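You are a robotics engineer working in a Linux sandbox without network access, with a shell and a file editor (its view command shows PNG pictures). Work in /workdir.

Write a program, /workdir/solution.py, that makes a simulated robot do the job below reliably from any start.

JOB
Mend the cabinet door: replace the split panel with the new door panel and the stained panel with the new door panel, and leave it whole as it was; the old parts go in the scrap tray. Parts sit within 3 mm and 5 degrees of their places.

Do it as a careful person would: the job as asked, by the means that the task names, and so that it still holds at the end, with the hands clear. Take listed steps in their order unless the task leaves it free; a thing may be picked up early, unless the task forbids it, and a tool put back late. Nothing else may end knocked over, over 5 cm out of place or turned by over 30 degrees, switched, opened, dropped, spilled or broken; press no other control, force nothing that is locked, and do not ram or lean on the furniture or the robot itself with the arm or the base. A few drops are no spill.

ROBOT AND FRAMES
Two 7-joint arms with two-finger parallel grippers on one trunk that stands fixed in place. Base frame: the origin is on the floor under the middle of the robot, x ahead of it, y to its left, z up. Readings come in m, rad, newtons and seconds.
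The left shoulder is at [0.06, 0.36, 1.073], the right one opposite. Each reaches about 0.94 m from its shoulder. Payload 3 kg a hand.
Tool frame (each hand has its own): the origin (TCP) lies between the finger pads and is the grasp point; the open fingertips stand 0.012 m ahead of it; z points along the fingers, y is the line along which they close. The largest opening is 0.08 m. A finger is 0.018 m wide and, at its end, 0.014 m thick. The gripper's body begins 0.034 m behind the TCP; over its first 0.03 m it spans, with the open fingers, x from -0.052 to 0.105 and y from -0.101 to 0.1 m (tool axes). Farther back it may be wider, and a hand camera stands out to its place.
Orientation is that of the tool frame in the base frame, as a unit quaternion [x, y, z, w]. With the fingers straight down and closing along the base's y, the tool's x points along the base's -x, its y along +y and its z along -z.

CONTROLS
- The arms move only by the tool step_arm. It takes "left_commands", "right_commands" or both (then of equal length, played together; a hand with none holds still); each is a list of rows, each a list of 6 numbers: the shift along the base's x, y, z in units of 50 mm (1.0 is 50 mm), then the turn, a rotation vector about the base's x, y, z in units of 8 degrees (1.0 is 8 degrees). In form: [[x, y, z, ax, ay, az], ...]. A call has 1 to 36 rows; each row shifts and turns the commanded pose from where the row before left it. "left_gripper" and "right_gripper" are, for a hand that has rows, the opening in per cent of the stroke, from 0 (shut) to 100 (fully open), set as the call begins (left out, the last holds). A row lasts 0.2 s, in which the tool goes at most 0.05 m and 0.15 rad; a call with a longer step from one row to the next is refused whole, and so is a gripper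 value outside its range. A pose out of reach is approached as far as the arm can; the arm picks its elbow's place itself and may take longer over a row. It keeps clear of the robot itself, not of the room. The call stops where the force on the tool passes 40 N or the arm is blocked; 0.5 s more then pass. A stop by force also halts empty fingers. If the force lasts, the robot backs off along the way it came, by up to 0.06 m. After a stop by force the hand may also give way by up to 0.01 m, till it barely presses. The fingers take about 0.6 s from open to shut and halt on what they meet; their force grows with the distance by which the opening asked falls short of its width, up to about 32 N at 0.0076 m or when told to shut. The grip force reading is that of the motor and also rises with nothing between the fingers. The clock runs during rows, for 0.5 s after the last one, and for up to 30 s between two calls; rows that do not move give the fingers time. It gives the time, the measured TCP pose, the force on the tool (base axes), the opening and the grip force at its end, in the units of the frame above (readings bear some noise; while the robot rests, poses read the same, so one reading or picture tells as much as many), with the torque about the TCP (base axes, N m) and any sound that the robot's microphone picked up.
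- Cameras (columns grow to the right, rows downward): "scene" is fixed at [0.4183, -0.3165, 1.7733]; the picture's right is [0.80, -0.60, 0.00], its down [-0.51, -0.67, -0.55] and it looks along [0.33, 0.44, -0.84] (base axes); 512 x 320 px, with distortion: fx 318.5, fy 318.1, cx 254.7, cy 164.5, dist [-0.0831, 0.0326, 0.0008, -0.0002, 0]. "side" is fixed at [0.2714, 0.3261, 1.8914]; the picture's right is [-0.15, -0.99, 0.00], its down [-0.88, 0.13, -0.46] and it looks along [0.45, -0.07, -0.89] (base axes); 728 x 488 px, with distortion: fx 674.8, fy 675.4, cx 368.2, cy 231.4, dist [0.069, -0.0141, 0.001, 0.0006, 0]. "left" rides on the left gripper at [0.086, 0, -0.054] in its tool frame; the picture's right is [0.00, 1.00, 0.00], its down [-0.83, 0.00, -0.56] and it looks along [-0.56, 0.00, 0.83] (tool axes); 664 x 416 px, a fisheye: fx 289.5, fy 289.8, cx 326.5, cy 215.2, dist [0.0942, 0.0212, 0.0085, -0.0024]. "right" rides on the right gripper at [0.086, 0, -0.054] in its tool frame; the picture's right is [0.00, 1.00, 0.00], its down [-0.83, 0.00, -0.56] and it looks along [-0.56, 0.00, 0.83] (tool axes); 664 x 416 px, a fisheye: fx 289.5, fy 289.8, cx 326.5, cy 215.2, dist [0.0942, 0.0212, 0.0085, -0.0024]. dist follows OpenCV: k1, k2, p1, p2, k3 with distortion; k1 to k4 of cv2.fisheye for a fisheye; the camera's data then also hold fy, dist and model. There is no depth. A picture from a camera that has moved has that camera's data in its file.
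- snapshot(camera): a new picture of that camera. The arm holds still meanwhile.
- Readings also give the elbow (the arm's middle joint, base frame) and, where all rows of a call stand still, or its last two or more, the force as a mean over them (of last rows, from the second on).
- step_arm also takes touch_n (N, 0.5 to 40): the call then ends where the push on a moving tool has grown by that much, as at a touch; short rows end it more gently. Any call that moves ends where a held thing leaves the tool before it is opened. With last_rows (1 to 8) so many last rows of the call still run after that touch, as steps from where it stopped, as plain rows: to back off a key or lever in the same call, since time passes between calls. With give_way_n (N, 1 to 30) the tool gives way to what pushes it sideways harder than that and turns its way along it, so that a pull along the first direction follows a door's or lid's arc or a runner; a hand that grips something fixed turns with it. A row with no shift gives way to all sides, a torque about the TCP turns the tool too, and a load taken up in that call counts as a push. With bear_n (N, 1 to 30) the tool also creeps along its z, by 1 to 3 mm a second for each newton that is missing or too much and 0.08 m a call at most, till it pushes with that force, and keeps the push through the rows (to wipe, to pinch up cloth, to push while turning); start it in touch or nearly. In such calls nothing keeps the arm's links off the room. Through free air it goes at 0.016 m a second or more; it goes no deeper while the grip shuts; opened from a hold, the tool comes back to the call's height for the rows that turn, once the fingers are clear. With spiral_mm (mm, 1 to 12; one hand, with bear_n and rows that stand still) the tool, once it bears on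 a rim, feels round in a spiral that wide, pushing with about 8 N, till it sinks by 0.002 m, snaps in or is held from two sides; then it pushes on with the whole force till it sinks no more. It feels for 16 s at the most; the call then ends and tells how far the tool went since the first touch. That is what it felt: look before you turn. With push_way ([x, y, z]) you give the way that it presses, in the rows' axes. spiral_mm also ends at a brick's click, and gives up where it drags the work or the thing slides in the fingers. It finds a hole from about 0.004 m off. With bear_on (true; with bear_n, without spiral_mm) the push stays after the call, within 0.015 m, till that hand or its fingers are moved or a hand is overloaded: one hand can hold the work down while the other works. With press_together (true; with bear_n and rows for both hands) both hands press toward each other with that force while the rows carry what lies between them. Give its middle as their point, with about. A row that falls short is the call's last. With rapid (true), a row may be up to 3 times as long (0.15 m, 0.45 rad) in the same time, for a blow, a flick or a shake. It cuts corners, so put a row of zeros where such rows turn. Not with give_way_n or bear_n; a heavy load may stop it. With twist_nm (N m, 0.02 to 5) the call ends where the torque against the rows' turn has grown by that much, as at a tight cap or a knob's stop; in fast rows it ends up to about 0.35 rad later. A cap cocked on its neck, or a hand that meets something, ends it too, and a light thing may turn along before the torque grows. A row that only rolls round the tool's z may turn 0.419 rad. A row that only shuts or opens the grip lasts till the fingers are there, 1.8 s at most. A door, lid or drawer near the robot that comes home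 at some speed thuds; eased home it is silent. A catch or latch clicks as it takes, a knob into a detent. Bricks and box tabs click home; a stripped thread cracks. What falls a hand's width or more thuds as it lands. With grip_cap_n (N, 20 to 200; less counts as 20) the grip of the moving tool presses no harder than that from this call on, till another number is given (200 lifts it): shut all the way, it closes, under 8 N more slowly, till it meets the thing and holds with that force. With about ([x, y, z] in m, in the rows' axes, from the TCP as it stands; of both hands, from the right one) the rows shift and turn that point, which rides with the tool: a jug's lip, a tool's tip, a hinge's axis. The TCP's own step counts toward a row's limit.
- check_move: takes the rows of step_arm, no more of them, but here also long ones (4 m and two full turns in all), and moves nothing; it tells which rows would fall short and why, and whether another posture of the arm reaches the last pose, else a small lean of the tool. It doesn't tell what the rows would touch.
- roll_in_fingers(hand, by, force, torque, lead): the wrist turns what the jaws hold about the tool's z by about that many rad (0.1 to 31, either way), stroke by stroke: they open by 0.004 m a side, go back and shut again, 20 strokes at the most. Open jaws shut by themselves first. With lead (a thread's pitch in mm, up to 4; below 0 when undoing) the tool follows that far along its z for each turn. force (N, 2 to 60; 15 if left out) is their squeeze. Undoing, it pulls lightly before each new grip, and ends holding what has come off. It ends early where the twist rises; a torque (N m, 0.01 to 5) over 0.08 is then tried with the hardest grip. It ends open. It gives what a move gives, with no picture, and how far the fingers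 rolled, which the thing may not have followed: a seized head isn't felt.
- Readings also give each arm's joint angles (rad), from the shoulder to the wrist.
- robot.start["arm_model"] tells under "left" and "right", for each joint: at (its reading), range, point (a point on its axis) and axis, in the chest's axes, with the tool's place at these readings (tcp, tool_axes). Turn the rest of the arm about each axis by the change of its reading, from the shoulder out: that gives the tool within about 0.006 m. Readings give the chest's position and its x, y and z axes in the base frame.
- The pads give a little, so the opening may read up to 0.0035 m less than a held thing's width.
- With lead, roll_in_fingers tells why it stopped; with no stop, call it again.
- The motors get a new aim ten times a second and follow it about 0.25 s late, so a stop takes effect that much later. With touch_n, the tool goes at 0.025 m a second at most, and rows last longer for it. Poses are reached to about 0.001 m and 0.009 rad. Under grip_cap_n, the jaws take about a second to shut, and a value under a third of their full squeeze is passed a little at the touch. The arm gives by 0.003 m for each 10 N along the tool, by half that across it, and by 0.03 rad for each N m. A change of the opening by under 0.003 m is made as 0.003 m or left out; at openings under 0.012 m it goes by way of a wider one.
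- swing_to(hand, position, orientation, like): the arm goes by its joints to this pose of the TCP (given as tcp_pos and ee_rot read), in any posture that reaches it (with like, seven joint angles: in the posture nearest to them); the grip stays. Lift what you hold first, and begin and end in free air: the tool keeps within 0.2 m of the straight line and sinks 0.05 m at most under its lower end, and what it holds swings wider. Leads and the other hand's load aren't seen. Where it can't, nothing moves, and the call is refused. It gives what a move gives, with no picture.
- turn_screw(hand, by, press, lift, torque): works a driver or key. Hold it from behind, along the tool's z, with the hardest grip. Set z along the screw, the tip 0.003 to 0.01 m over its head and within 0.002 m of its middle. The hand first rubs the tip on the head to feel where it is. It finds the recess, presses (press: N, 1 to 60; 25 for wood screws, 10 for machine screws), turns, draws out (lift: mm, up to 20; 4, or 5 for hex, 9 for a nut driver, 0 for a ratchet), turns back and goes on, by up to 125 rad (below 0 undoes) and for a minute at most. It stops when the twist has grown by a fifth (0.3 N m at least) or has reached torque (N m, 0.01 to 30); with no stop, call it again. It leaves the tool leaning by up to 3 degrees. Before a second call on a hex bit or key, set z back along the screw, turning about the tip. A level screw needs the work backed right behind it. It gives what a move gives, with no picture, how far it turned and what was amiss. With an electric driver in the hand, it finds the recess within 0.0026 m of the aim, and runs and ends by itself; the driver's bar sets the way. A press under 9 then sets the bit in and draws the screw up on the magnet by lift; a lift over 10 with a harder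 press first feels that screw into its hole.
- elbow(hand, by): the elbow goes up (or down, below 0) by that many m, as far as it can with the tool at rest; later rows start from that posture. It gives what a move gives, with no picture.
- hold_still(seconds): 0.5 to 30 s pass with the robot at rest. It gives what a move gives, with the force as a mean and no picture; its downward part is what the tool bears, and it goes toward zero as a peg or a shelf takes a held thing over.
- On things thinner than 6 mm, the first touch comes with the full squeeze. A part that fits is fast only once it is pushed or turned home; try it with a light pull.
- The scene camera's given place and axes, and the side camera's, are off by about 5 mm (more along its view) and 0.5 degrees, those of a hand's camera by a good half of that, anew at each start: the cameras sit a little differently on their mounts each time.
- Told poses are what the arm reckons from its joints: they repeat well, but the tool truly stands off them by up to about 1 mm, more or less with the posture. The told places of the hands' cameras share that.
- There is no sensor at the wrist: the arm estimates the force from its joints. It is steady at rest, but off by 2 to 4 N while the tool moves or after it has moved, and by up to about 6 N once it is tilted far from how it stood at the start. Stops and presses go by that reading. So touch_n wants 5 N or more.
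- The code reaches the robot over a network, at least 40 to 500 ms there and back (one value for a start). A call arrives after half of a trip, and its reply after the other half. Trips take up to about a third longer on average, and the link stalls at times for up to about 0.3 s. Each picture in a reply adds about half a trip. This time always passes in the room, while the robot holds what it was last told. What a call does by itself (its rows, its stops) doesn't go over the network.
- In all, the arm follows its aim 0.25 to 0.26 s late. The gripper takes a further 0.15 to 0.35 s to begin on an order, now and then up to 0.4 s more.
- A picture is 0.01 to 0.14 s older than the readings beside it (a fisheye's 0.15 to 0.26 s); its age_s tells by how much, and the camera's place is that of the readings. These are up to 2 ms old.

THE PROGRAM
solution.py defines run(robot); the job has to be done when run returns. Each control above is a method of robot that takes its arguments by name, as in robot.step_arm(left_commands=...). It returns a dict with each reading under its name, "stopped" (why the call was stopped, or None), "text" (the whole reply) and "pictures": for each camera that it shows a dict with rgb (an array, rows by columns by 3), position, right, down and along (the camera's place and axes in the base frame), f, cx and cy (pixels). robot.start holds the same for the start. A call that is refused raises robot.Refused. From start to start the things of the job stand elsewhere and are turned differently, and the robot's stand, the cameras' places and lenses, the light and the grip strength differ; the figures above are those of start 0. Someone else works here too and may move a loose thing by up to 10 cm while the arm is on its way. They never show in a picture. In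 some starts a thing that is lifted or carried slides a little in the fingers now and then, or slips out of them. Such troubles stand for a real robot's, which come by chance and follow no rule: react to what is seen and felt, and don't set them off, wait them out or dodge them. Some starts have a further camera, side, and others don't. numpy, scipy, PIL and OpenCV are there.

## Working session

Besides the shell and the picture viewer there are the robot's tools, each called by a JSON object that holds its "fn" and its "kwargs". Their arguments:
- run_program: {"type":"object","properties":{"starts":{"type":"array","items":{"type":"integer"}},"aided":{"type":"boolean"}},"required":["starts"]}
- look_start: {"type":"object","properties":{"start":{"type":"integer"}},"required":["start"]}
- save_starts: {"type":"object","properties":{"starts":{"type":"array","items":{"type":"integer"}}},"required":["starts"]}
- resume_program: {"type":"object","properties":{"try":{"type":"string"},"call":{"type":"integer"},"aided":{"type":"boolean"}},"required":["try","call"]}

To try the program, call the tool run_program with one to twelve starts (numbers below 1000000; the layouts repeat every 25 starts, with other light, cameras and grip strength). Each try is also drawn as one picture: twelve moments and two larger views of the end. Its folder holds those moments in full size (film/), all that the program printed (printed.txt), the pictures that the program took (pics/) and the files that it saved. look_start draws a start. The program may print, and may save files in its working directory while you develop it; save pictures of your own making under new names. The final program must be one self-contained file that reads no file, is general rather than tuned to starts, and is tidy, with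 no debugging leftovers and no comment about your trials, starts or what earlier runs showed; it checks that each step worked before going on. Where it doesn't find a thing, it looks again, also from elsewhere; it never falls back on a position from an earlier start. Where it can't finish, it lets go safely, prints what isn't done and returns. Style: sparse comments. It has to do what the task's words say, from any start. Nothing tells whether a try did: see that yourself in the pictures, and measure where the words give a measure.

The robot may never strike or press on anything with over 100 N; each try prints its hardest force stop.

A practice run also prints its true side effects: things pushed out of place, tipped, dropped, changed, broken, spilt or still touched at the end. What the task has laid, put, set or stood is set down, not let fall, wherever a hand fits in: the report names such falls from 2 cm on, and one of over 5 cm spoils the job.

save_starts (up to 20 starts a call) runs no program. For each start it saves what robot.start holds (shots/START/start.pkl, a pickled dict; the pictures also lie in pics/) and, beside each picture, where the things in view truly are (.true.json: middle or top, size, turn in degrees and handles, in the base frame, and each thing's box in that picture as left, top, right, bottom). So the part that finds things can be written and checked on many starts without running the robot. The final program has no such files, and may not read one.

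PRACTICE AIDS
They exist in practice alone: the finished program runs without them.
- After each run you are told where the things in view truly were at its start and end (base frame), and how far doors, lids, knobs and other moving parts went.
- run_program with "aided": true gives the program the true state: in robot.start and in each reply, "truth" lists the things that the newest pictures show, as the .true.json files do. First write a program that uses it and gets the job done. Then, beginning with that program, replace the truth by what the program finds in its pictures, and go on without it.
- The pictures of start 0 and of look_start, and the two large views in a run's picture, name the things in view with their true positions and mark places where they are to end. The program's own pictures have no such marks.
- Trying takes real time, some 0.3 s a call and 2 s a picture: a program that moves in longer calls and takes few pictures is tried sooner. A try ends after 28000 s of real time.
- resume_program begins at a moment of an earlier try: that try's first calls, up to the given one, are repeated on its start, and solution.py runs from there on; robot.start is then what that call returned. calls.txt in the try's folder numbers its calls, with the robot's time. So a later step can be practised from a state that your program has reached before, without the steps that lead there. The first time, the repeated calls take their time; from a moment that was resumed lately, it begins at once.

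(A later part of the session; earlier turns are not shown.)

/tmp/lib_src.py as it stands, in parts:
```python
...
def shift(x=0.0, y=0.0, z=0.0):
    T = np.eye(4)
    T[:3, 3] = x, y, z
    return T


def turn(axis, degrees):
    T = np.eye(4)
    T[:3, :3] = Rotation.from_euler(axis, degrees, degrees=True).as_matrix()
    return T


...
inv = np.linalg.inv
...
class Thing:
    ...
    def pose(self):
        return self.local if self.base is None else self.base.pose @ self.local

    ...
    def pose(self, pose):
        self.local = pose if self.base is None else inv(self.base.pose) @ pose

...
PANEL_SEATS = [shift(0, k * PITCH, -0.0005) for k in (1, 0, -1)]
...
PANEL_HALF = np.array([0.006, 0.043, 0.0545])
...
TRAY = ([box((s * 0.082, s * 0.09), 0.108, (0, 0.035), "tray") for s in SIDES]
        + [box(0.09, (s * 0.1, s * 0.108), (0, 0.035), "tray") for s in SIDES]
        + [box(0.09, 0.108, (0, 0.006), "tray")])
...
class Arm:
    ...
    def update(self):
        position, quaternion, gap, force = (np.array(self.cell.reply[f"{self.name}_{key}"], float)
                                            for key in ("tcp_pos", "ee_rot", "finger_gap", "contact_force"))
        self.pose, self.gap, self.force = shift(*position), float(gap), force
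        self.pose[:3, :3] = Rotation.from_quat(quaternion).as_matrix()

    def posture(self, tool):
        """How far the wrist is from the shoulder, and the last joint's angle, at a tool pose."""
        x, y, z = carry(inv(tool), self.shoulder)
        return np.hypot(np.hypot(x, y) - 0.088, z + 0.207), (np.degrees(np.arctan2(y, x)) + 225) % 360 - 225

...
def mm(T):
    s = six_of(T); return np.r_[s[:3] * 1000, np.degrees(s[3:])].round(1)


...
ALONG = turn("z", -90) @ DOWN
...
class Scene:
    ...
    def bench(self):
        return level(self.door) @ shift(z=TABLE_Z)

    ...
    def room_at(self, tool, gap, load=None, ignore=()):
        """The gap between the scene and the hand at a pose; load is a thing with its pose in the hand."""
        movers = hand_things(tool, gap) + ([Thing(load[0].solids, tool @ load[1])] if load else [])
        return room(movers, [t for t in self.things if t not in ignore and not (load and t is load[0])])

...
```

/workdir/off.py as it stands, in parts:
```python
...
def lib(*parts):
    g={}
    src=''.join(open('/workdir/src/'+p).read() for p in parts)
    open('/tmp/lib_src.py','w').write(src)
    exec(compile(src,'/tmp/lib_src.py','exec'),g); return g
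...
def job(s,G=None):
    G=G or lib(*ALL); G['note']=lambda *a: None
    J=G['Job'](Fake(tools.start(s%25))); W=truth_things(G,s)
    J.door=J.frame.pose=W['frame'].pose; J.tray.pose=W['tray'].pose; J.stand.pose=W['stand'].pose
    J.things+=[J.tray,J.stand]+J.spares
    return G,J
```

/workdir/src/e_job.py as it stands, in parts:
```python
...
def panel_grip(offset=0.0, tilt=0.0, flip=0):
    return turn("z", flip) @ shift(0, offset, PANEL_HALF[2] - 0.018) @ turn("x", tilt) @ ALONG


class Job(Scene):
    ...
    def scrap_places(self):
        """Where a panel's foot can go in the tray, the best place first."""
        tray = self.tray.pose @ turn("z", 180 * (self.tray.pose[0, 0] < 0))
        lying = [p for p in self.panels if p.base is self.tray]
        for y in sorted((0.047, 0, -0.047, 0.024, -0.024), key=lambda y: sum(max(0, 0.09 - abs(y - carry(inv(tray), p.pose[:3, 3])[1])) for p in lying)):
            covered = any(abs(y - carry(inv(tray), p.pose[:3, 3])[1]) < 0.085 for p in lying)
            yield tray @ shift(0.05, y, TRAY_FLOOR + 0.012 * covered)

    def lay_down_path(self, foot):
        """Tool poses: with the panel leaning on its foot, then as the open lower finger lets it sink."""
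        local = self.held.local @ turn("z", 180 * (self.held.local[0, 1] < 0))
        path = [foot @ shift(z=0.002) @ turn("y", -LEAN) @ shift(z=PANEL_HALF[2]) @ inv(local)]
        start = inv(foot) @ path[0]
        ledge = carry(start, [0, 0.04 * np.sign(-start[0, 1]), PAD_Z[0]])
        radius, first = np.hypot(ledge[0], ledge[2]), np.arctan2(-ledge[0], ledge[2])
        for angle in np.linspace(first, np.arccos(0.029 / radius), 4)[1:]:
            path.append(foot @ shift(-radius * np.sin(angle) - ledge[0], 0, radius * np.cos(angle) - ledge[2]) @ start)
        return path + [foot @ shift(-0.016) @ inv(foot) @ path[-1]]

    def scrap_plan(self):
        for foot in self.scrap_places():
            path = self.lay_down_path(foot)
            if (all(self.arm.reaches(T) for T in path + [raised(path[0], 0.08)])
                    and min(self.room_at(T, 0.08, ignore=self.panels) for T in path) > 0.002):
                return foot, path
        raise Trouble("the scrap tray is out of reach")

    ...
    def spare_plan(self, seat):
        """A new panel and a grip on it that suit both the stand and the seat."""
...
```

```bash
cd /workdir && python3 - <<'E'
p='/workdir/src/e_job.py'; s=open(p).read()
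s=s.replace("tray @ shift(0.05, y, TRAY","tray @ shift(0.06, y, TRAY")
s=s.replace('''        return path + [foot @ shift(-0.016) @ inv(foot) @ path[-1]]''','''        pivot = foot @ shift(-radius * np.sin(angle), 0, radius * np.cos(angle))
        return path + [pivot @ shift(-0.018) @ turn("y", 7) @ inv(pivot) @ path[-1]]''')
open(p,'w').write(s)
E
cat > /tmp/t16.py <<'E'
import sys,time; sys.path.insert(0,'/workdir')
from off import *
G=None
for s in range(25):
    G,J=job(s,G); globals().update({k:v for k,v in G.items() if not k.startswith('__')})
    out=[]
    for i in (0,1):
        p=J.panels[i]; J.rail.base=None; J.rail.pose=J.bench@shift(-.123,0,.021)
        for g in J.pegs: g.base=None; g.pose=J.bench@shift(-.08,.12,.007)
        grips = [(panel_grip(offset, 0, flip),offset,flip) for flip in (0, 180) for offset in (0, 0.018, -0.018)]
        grip=next(g for g in grips if J.room_at(p.pose @ g[0], 0.034, ignore=[p]) > 0.0015)
        out.append(grip[1:]+(round(1000*J.room_at(p.pose @ grip[0], 0.034, ignore=[p]),1),))
        p.base,p.local,J.held=J.arm,inv(grip[0]),p
        try:
            foot,path=J.scrap_plan(); out.append((mm(inv(J.tray.pose)@foot)[1:3],round(1000*min(J.room_at(T,0.08,ignore=J.panels) for T in path)),round(max(J.arm.posture(T)[0] for T in path),3)))
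            p.base=J.tray; p.pose=foot @ shift(-PANEL_HALF[2], 0, PANEL_HALF[0]) @ turn("y", -90)
        except Trouble as t: out.append('FAIL'); p.base=J.tray; p.pose=J.tray.pose
        J.held=None
        try:
            q,g=J.spare_plan(PANEL_SEATS[i]); out.append((mm(g@inv(ALONG))[[1,3]],round(J.arm.posture(q.pose@g)[0],3))); q.base=J.frame; q.local=PANEL_SEATS[i]
        except Trouble as t: out.append('FAIL')
    print(s,str(out if s==0 else [out[k] for k in (1,2,4,5)]).replace('array','').replace('np.float64',''))
E
python3 /tmp/t16.py
```

```text
0 [(0.018, 180, (2.7)), 'FAIL', (([ 0., 12.]), (0.586)), (0, 0, (17.7)), (([-47.,  18.]), 9, (0.662)), (([ 0., 12.]), (0.635))]
1 ['FAIL', (([ 0., 12.]), (0.601)), (([47., 18.]), 9, (0.636)), (([ 0., 12.]), (0.652))]
2 ['FAIL', (([ 0., 12.]), (0.554)), (([-47.,  18.]), 9, (0.614)), (([ 0., 12.]), (0.606))]
3 ['FAIL', (([ 0., 12.]), (0.58)), (([47., 18.]), 8, (0.619)), (([ 0., 12.]), (0.64))]
4 ['FAIL', (([ 0., 12.]), (0.483)), (([24., 18.]), 9, (0.661)), (([ 0., 12.]), (0.527))]
5 ['FAIL', (([ 0., 12.]), (0.52)), (([47., 18.]), 9, (0.662)), (([ 0., 12.]), (0.58))]
6 ['FAIL', (([ 0., 12.]), (0.545)), (([47., 18.]), 9, (0.598)), (([ 0., 12.]), (0.603))]
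7 ['FAIL', (([ 0., 12.]), (0.55)), (([47., 18.]), 9, (0.633)), (([ 0., 12.]), (0.61))]
8 ['FAIL', (([ 0., 12.]), (0.648)), (([47., 18.]), 9, (0.645)), (([ 0., 20.]), (0.686))]
9 ['FAIL', (([ 0., 12.]), (0.514)), (([47., 18.]), 2, (0.684)), (([ 0., 12.]), (0.572))]
10 ['FAIL', (([ 0., 12.]), (0.555)), (([47., 18.]), 9, (0.641)), (([ 0., 12.]), (0.606))]
11 ['FAIL', (([ 0., 12.]), (0.569)), (([47., 18.]), 9, (0.617)), (([ 0., 12.]), (0.618))]
12 ['FAIL', (([ 0., 12.]), (0.578)), (([-47.,  18.]), 9, (0.695)), (([ 0., 12.]), (0.625))]
13 ['FAIL', (([ 0., 12.]), (0.535)), (([47., 18.]), 9, (0.584)), (([ 0., 12.]), (0.594))]
14 ['FAIL', (([ 0., 12.]), (0.565)), (([47., 18.]), 9, (0.587)), (([ 0., 12.]), (0.607))]
15 ['FAIL', (([ 0., 12.]), (0.579)), (([47., 18.]), 9, (0.663)), (([ 0., 12.]), (0.639))]
16 ['FAIL', (([ 0., 12.]), (0.49)), (([47., 18.]), 9, (0.639)), (([ 0., 12.]), (0.547))]
17 ['FAIL', (([ 0., 12.]), (0.547)), (([-47.,  18.]), 9, (0.629)), (([ 0., 12.]), (0.581))]
18 ['FAIL', (([ 0., 12.]), (0.643)), (([-47.,  18.]), 9, (0.667)), (([ 0., 12.]), (0.702))]
19 ['FAIL', (([ 0., 12.]), (0.574)), (([47., 18.]), 9, (0.56)), (([ 0., 12.]), (0.619))]
20 ['FAIL', (([ 0., 12.]), (0.639)), (([-47.,  18.]), 9, (0.643)), (([0., 0.]), (0.689))]
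21 ['FAIL', (([ 0., 12.]), (0.498)), (([47., 18.]), 9, (0.583)), (([ 0., 12.]), (0.555))]
22 ['FAIL', (([ 0., 12.]), (0.647)), (([47., 18.]), 9, (0.683)), (([ 0., 20.]), (0.686))]
23 ['FAIL', (([ 0., 12.]), (0.59)), (([-47.,  18.]), 9, (0.64)), (([ 0., 12.]), (0.65))]
24 ['FAIL', (([ 0., 12.]), (0.64)), (([47., 18.]), 9, (0.616)), (([-12.,  12.]), (0.687))]
```

```bash
cd /workdir && wc -l src/*.py && cat mk.sh build.sh
```

```text
  226 src/a_geom.py
  255 src/b_vision.py
   95 src/c_arm.py
  190 src/d_scene.py
   30 src/dbg.py
  257 src/e_job.py
   15 src/t_survey.py
 1068 total
./build.sh a_geom.py b_vision.py c_arm.py dbg.py d_scene.py e_job.py
#!/bin/bash
# build.sh part... : concatenate src parts into solution.py
cd /workdir/src; cat "$@" > ../solution.py; python3 -m py_compile ../solution.py
```

```bash
cd /workdir && cat src/a_geom.py
```

```text
"""Mend the panelled cabinet door.

The left arm draws the pegs, lifts the top rail off, swaps the damaged panels and closes
the door again. The right hand serves as a second camera. Every part is located by fitting
its outline to the hand cameras' pictures.
"""
from itertools import product

import cv2
import numpy as np
from scipy.spatial import ConvexHull
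from scipy.spatial.transform import Rotation


class Trouble(Exception):
    """A step that cannot be carried out."""


class Miss(Trouble):
    """A step that went wrong and may be tried again."""


# ---------------------------------------------------------------- geometry

def shift(x=0.0, y=0.0, z=0.0):
    T = np.eye(4)
    T[:3, 3] = x, y, z
    return T


def turn(axis, degrees):
    T = np.eye(4)
    T[:3, :3] = Rotation.from_euler(axis, degrees, degrees=True).as_matrix()
    return T


def nudge(six):
    T = shift(*six[:3])
    T[:3, :3] = Rotation.from_rotvec(six[3:]).as_matrix()
    return T


def six_of(T):
    return np.r_[T[:3, 3], Rotation.from_matrix(T[:3, :3]).as_rotvec()]


def carry(T, points):
    return np.asarray(points, float) @ T[:3, :3].T + T[:3, 3]


def unit(v):
    return v / (np.linalg.norm(v, axis=-1, keepdims=True) + 1e-12)


def heading(T):
    return np.degrees(np.arctan2(T[1, 0], T[0, 0]))


def level(T):
    return shift(*T[:3, 3]) @ turn("z", heading(T))


def raised(T, by):
    return shift(z=by) @ T


def blend(A, B, share):
    T = A @ nudge(np.r_[0, 0, 0, share * six_of(inv(A) @ B)[3:]])
    T[:3, 3] += share * (B[:3, 3] - A[:3, 3])
    return T


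def apart(A, B):
    """Distance in m and angle in degrees between two poses."""
    d = six_of(inv(A) @ B)
    return np.linalg.norm(d[:3]), np.degrees(np.linalg.norm(d[3:]))


def lattice(*axes):
    return np.array(list(product(*[np.atleast_1d(a) for a in axes])), float)


inv = np.linalg.inv


class Solid:
    """A convex body of one colour."""

    def __init__(self, corners, colour, spacing=0.004):
        self.corners, self.colour = np.asarray(corners, float), colour
        hull = ConvexHull(self.corners)
        self.planes = np.unique(hull.equations.round(7), axis=0)
        self.middle = self.corners.mean(0)
        self.radius = np.linalg.norm(self.corners - self.middle, axis=1).max()
        rows = []
        for i, others in enumerate(hull.neighbors):
            for j in others[others > i]:
                m, n = hull.equations[[i, j], :3]
                if m @ n < 0.9999:
                    a, b = self.corners[np.intersect1d(hull.simplices[i], hull.simplices[j])]
                    count = int(np.ceil(np.linalg.norm(b - a) / spacing))
                    rows += [[a + (b - a) * (k + 0.5) / count, unit(b - a), m, n] for k in range(count)]
        self.edges = np.array(rows)

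    def outside(self, points):
        return (points @ self.planes[:, :3].T + self.planes[:, 3]).max(-1)

    def hit(self, origin, rays):
        slope = rays @ self.planes[:, :3].T
        t = -(self.planes[:, :3] @ origin + self.planes[:, 3]) / np.where(slope == 0, 1e-12, slope)
        enter = np.where(slope < 0, t, 0).max(1)
        return np.where((0 < enter) & (enter < np.where(slope >= 0, t, np.inf).min(1)), enter, np.inf)


def box(x, y, z, colour, spacing=0.004):
    spans = [(-s, s) if np.isscalar(s) else s for s in (x, y, z)]
    return Solid(lattice(*spans), colour, spacing)


def lathe(profile, colour):
    angles = np.arange(12) * np.pi / 6 + np.pi / 12
    return Solid([(x, r * np.cos(a), r * np.sin(a)) for x, r in profile for a in angles], colour, 0.002)


class Thing:
    """Solids at a pose, which follows the base that they rest on."""

    def __init__(self, solids, local, base=None):
        self.solids, self.local, self.base = solids, local, base

    @property
    def pose(self):
        return self.local if self.base is None else self.base.pose @ self.local

    @pose.setter
    def pose(self, pose):
        self.local = pose if self.base is None else inv(self.base.pose) @ pose

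    def rest_on(self, base):
        self.base, self.pose = base, self.pose

    def points(self):
        return carry(self.pose, np.concatenate([s.edges[:, 0] for s in self.solids]))

    def clearance(self, points):
        local = carry(inv(self.pose), points)
        return min(s.outside(local).min() for s in self.solids)


def room(movers, things):
    """The narrowest gap between two groups of things, up to 5 cm."""
    least = 0.05
    for a, b in product(movers, things):
        into_b = inv(b.pose) @ a.pose
        for s, t in product(a.solids, b.solids):
            if t.outside(carry(into_b, s.middle)) - s.radius < least and s.outside(carry(inv(into_b), t.middle)) - t.radius < least:
                least = min(least, t.outside(carry(into_b, s.edges[:, 0])).min(),
                            s.outside(carry(inv(into_b), t.edges[:, 0])).min())
    return least


# The parts' own axes: x through the door (away from the robot), y along it, z up.
SIDES = (1, -1)
PITCH = 0.1013
TABLE_Z = -0.102
RAIL_SEAT = shift(z=0.069)
PANEL_SEATS = [shift(0, k * PITCH, -0.0005) for k in (1, 0, -1)]
PEG_SEATS = [shift(-0.0105, s * 0.159, 0.069) for s in SIDES]
PANEL_HALF = np.array([0.006, 0.043, 0.0545])
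PEG_REST = 0.0074

CHEEKS = [(0.0035, 0.0105), (-0.0105, -0.0035)]
FRAME = ([box(c, (s * 0.138, s * 0.18), 0.09, "red") for c in CHEEKS for s in SIDES]
         + [box(c, (s * 0.0367, s * 0.0647), 0.048, "red") for c in CHEEKS for s in SIDES]
         + [box(c, 0.138, (-0.09, -0.048), "red") for c in CHEEKS]
         + [box(0.0035, (s * 0.145, s * 0.18), (-0.09, 0.048), "red") for s in SIDES]
         + [box(0.0033, (s * 0.0437, s * 0.0577), 0.054, "red") for s in SIDES]
         + [box(0.0035, 0.145, (-0.09, -0.055), "red")])
JIG = ([box(0.052, 0.2, (TABLE_Z, -0.09), "jig", 0.01)]
       + [box(0.048, (s * 0.095, s * 0.2), (-0.09, -0.06), "jig", 0.01) for s in SIDES])
RAIL = ([box(0.0105, 0.138, 0.021, "red")]
        + [box(0.0033, (s * 0.145, s * 0.18), 0.021, "red", 0.003) for s in SIDES]
        + [box(0.0033, 0.145, (-0.014, 0.021), "red")])
PANEL = [box(0.003, 0.043, 0.0545, "pale", 0.003),
         Solid(np.r_[lattice((-0.003, 0.003), (-0.036, 0.036), (-0.0475, 0.0475)),
                     lattice((-0.006, 0.006), (-0.03, 0.03), (-0.0415, 0.0415))], "pale")]
PEG = [lathe([(-0.0195, 0.0044), (-0.0155, 0.0077), (-0.0007, 0.0077), (0, 0.007)], "brown"),
       lathe([(0, 0.004), (0.0185, 0.004), (0.0205, 0.003)], "brown")]
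STAND = [box(x, 0.055, (0, 0.048), "tan") for x in ((-0.055, -0.037), 0.023, (0.037, 0.055))]
STAND_SEATS = [shift(x, 0, 0.0625) for x in (-0.03, 0.03)]
TRAY = ([box((s * 0.082, s * 0.09), 0.108, (0, 0.035), "tray") for s in SIDES]
        + [box(0.09, (s * 0.1, s * 0.108), (0, 0.035), "tray") for s in SIDES]
        + [box(0.09, 0.108, (0, 0.006), "tray")])
TRAY_FLOOR = 0.006

PAD_X, PAD_Z = (-0.0095, 0.0085), (-0.0045, 0.0104)
FINGERS = [[box(PAD_X, (0, s * 0.0092), PAD_Z, "black", 0.002),
            box(PAD_X, (s * 0.0092, s * 0.0145), PAD_Z, "metal"),
            Solid(np.r_[lattice(PAD_X, (s * 0.0092, s * 0.0145), PAD_Z[0]),
                        lattice((-0.0125, 0.0125), (s * 0.018, s * 0.03), -0.034)], "metal")] for s in SIDES]
PALM = [box(0.026, 0.102, (-0.105, -0.034), "metal", 0.008),
        box((-0.052, -0.026), 0.02, (-0.085, -0.044), "metal", 0.008),
        box((0.074, 0.107), 0.014, (-0.085, -0.045), "metal", 0.008),
        box((0.026, 0.074), 0.008, (-0.1, -0.066), "metal", 0.008),
        box(0.048, 0.048, (-0.26, -0.1), "metal", 0.01)]
DOWN = turn("y", 180)
CAMERA = shift(0.0862, 0, -0.0541) @ turn("y", -34.25) @ turn("z", 90)


def hand_things(tool, gap):
    return [Thing(f, tool @ shift(y=s * gap / 2)) for f, s in zip(FINGERS, SIDES)] + [Thing(PALM, tool)]


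def cast(origin, rays, things):
    """Range and colour of the first solid that each ray meets."""
    ranges, colours = np.full(len(rays), np.inf), np.full(len(rays), "", "U8")
    for thing in things:
        back = inv(thing.pose)
        start, local = carry(back, origin), rays @ back[:3, :3].T
        for solid in thing.solids:
            towards = solid.middle - start
            near = np.flatnonzero(towards @ towards - (local @ towards) ** 2 < solid.radius ** 2)
            t = solid.hit(start, local[near])
            first = t < ranges[near]
            ranges[near[first]], colours[near[first]] = t[first], solid.colour
    return ranges, colours
```

```bash
cd /workdir && cat src/e_job.py
```

```text
# ---------------------------------------------------------------- the job

PEG_GRIP = shift(-0.0105, 0, 0.003) @ DOWN
RAIL_GRIP = shift(z=0.002) @ ALONG
FINGERTIP = 0.0135
LEAN = 30


def panel_grip(offset=0.0, tilt=0.0, flip=0):
    return turn("z", flip) @ shift(0, offset, PANEL_HALF[2] - 0.018) @ turn("x", tilt) @ ALONG


class Job(Scene):
    def persist(self, step, *arguments):
        """Carry a step out, from wherever an earlier attempt left things."""
        for attempt in range(5):
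            try:
                return step(*arguments, attempt)
            except Miss as miss:
                note('MISS', step.__name__, miss)
                last = miss
        raise Trouble(last)

    # Handling

    def grasp(self, thing, grip, width):
        arm, above = self.arm, self.arm.aim
        opening, tool = arm.gap, thing.pose @ grip
        arm.travel(tool @ shift(z=-0.03), pace=0.01)
        if arm.move(tool, pace=0.004, touch_n=9) and abs(arm.grip(0) - width) < 0.003:
            thing.base, thing.local, self.held = arm, inv(grip), thing
            return
        arm.grip(opening)
        arm.travel(above, pace=0.01)
        raise Miss("the fingers missed the part")

    def shove(self, goal, **options):
        """Move the held part to a pose. True if nothing stopped it."""
        done = self.arm.move(goal @ inv(self.held.local), **options)
        self.check_grip()
        return done

    def bring(self, goal):
        self.go(goal @ inv(self.held.local))

    def let_go(self, base=None, spare=0.02):
        part = self.held
        part.rest_on(base)
        self.held = None
        self.arm.grip(self.arm.gap + spare)
        self.arm.travel(self.arm.aim @ shift(z=-0.045), pace=0.01)

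    def set_down(self, places, margin):
        """Put the held part on the first of the places that is free."""
        part, arm = self.held, self.arm
        for place in places:
            if self.room_at(place @ inv(part.local), arm.gap + 0.02, (part, part.local)) < margin:
                continue
            self.bring(raised(place, 0.025))
            self.gauge([self.look()])
            tool = place @ inv(part.local)
            tool = raised(tool, max(0, self.bench[2, 3] + FINGERTIP - tool[2, 3]))
            arm.move(tool, pace=0.002, touch_n=7)
            self.check_grip()
            self.let_go()
            part.pose = place
            return
        raise Trouble("there is no free place on the bench")

    # Opening the door

    def draw_peg(self, peg, attempt):
        seat = PEG_SEATS[self.pegs.index(peg)]
        if peg.base is self.frame:
            self.go(raised(peg.pose @ PEG_GRIP, 0.045), opening=0.036)
            fit([(self.look(), peg)], {peg: (3, 0, 0, 0, 0, 0)}, self.things)
            note('peg in door', mm(inv(seat) @ peg.local))
            self.grasp(peg, PEG_GRIP, 0.0145)
            self.shove(self.door @ seat @ shift(-0.032), pace=0.003)
        if self.held is peg:
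            self.set_down([self.bench @ shift(-0.08, np.sign(seat[1, 3]) * y, PEG_REST) for y in (0.12, 0.08, 0.16, 0.05)], 0.004)

    def lift_rail(self, attempt):
        rail = self.rail
        if rail.base is self.frame:
            self.go(raised(rail.pose @ RAIL_GRIP, 0.05), opening=0.044)
            self.look()
            self.grasp(rail, RAIL_GRIP, 0.021)
            self.shove(raised(self.door @ RAIL_SEAT, 0.055), pace=0.005)
        if self.held is rail:
            self.set_down([self.bench @ shift(-0.123, y, 0.021) for y in (0, -0.03, 0.03, -0.06, 0.06, -0.09, 0.09)], 0.005)

    def clear_of_door(self, seat):
        """The pose of a panel just above the members that guide it into its seat."""
        return self.frame.pose @ seat @ shift(z=0.153 if seat[1, 3] else 0.117)

    def scrap_places(self):
        """Where a panel's foot can go in the tray, the best place first."""
        tray = self.tray.pose @ turn("z", 180 * (self.tray.pose[0, 0] < 0))
        lying = [p for p in self.panels if p.base is self.tray]
        for y in sorted((0.047, 0, -0.047, 0.024, -0.024), key=lambda y: sum(max(0, 0.09 - abs(y - carry(inv(tray), p.pose[:3, 3])[1])) for p in lying)):
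            covered = any(abs(y - carry(inv(tray), p.pose[:3, 3])[1]) < 0.085 for p in lying)
            yield tray @ shift(0.06, y, TRAY_FLOOR + 0.012 * covered)

    def lay_down_path(self, foot):
        """Tool poses: with the panel leaning on its foot, then as the open lower finger lets it sink."""
        local = self.held.local @ turn("z", 180 * (self.held.local[0, 1] < 0))
        path = [foot @ shift(z=0.002) @ turn("y", -LEAN) @ shift(z=PANEL_HALF[2]) @ inv(local)]
        start = inv(foot) @ path[0]
        ledge = carry(start, [0, 0.04 * np.sign(-start[0, 1]), PAD_Z[0]])
        radius, first = np.hypot(ledge[0], ledge[2]), np.arctan2(-ledge[0], ledge[2])
        for angle in np.linspace(first, np.arccos(0.029 / radius), 4)[1:]:
            path.append(foot @ shift(-radius * np.sin(angle) - ledge[0], 0, radius * np.cos(angle) - ledge[2]) @ start)
        pivot = foot @ shift(-radius * np.sin(angle), 0, radius * np.cos(angle))
        return path + [pivot @ shift(-0.018) @ turn("y", 7) @ inv(pivot) @ path[-1]]

    def scrap_plan(self):
        for foot in self.scrap_places():
            path = self.lay_down_path(foot)
            if (all(self.arm.reaches(T) for T in path + [raised(path[0], 0.08)])
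                    and min(self.room_at(T, 0.08, ignore=self.panels) for T in path) > 0.002):
                return foot, path
        raise Trouble("the scrap tray is out of reach")

    def scrap(self, index, attempt):
        arm, panel, seat = self.arm, self.panels[index], PANEL_SEATS[index]
        if panel.base is self.frame:
            grips = [panel_grip(offset, 0, flip) for flip in (0, 180) for offset in (0, 0.018, -0.018)]
            grip = next(g for g in grips if self.room_at(panel.pose @ g, 0.034, ignore=[panel]) > 0.0015)
            self.go(raised(panel.pose @ grip, 0.07), opening=0.034)
            self.look()
            self.grasp(panel, grip, 0.012)
            self.shove(self.clear_of_door(seat), pace=0.008)
        if self.held is panel:
            self.gauge([self.approach(self.tray, lambda: raised(self.scrap_plan()[1][0], 0.08))])
            foot, path = self.scrap_plan()
            arm.move(raised(path[0], 0.012), pace=0.01, touch_n=8)
            arm.move(path[0], pace=0.002, touch_n=6)
            self.check_grip()
            panel.rest_on(self.tray)
            self.held = None
            for opening in 0.03, 0.055, 0.08:
                arm.move(opening=opening, wait=1)
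            arm.move(*path[1:], pace=0.004, touch_n=10, wait=2)
            panel.pose = foot @ shift(-PANEL_HALF[2], 0, PANEL_HALF[0]) @ turn("y", -90)
            arm.travel(raised(arm.aim, 0.09), pace=0.02)
            view = self.look()

    # Closing it

    def spare_plan(self, seat):
        """A new panel and a grip on it that suit both the stand and the seat."""
        spares = sorted((p for p in self.spares if p.base is self.stand), key=lambda p: p.pose[0, 3])
        for stretch, panel, tilt, offset in product((0.69, 0.705), spares, (12, 0, 20, -10), (0, -0.012, 0.012)):
            grip = panel_grip(offset, tilt, 180 * (panel.pose[0, 0] < 0))
            tool, seated = panel.pose @ grip, self.door @ seat @ panel_grip(offset, tilt)
            if (all(self.arm.reaches(raised(tool, z), stretch) for z in (0, 0.06))
                    and min(self.room_at(T, 0.034, ignore=[panel]) for T in (tool, seated)) > 0.0015):
                return panel, grip
        raise Trouble("no new panel is within reach")

    def feed(self, seat, depth, attempt):
        """Lower the held part into its seat from depth above it, or come back out."""
        aside = shift((0, 0.001, -0.001, 0.002, -0.002)[attempt])
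        self.inspect()
        goal = self.frame.pose @ seat @ turn("z", 180 * (self.held.pose[0, 0] < 0))
        self.arm.travel(aside @ raised(goal, depth) @ inv(self.held.local), pace=0.01)
        self.shove(aside @ raised(goal, -0.001), pace=0.003, touch_n=9)
        short = self.held.pose[2, 3] - goal[2, 3]
        note('feed short', round(short * 1000, 1))
        if short > 0.002:
            self.shove(raised(goal, depth), pace=0.005)
            raise Miss("the part caught on its way in")
        part = self.held
        self.let_go(self.frame)
        part.pose = goal

    def fit_panel(self, index, attempt):
        seat = PANEL_SEATS[index]
        if not self.held:
            def hover():
                panel, grip = self.spare_plan(seat)
                return panel.pose @ grip @ shift(z=-0.05)

            view = self.approach(self.stand, hover, 0.034)
            panel, grip = self.spare_plan(seat)
            tally = fit([(view, panel)], {panel: (0.7, 5, 0.5, 0, 0.7, 0.7)}, self.things)
            note('spare', tally.tolist(), mm(panel.local), mm(grip))
            self.grasp(panel, grip, 0.012)
            self.shove(raised(panel.pose, 0.052), pace=0.008)
        over = self.clear_of_door(seat)
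        self.bring(raised(over, 0.006) @ turn("z", 180 * (self.held.pose[0, 0] < 0)))
        self.feed(seat, over[2, 3] - (self.door @ seat)[2, 3], attempt)

    def fit_rail(self, attempt):
        rail = self.rail
        if not self.held:
            def grip():
                return turn("z", 180 * (rail.pose[0, 0] < 0)) @ RAIL_GRIP

            self.approach(rail, lambda: raised(rail.pose @ grip(), 0.1), 0.044)
            self.grasp(rail, grip(), 0.021)
            self.shove(raised(rail.pose, 0.03), pace=0.008)
        self.bring(raised(self.door @ RAIL_SEAT, 0.058) @ turn("z", 180 * (rail.pose[0, 0] < 0)))
        self.feed(RAIL_SEAT, 0.048, attempt)

    def fit_peg(self, peg, attempt):
        arm, seat = self.arm, PEG_SEATS[self.pegs.index(peg)]
        if not self.held:
            grip = raised(PEG_GRIP, FINGERTIP - PEG_REST - PEG_GRIP[2, 3])
            self.approach(peg, lambda: raised(peg.pose @ grip, 0.05), 0.036)
            self.grasp(peg, grip, 0.0148)
            self.shove(raised(peg.pose, 0.02), pace=0.008)
        self.bring(self.door @ seat @ shift(-0.036))
        self.gauge([self.look()])
        hole = self.frame.pose @ seat
        for y, z in (0, 0), (0, 1), (0, -1), (1, 0), (-1, 0), (0, 2), (0, -2):
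            aim = hole @ shift(0, y * 0.0012, z * 0.0012)
            arm.travel(aim @ shift(-0.025) @ inv(peg.local), pace=0.006)
            if self.shove(aim @ shift(-0.009), pace=0.0015, touch_n=7):
                break
        else:
            arm.travel(hole @ shift(-0.032) @ inv(peg.local), pace=0.006)
            raise Miss("the peg does not enter its hole")
        self.shove(aim @ shift(0.007), pace=0.0015, touch_n=28)
        self.shove(hole, pace=0.003)
        self.let_go(self.frame)
        peg.local = seat
        fit([(self.look(), peg)], {peg: (3, 0, 0, 0, 0, 0)}, self.things)
        note('peg home', mm(inv(seat) @ peg.local))

    def mend(self):
        front = self.survey()
        marks = [marking(front, panel) for panel in self.panels]
        sound, split, stained = np.argsort(marks)
        note('marks', marks, 'door', mm(self.door), 'mounts', mm(self.arm.mount.pose), mm(self.eye.mount.pose))
        for peg in self.pegs:
            self.persist(self.draw_peg, peg)
        self.persist(self.lift_rail)
        for index in split, stained:
            self.persist(self.scrap, index)
            self.persist(self.fit_panel, index)
        self.persist(self.fit_rail)
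        for peg in self.pegs:
            self.persist(self.fit_peg, peg)
        self.go(self.door @ shift(-0.14, 0, 0.17) @ turn("y", -30) @ DOWN, opening=0.08)
        self.look()


def run(robot):
    job = Job(robot)
    try:
        job.mend()
    except Trouble as trouble:
        print(f"Not done: {trouble}.")
```

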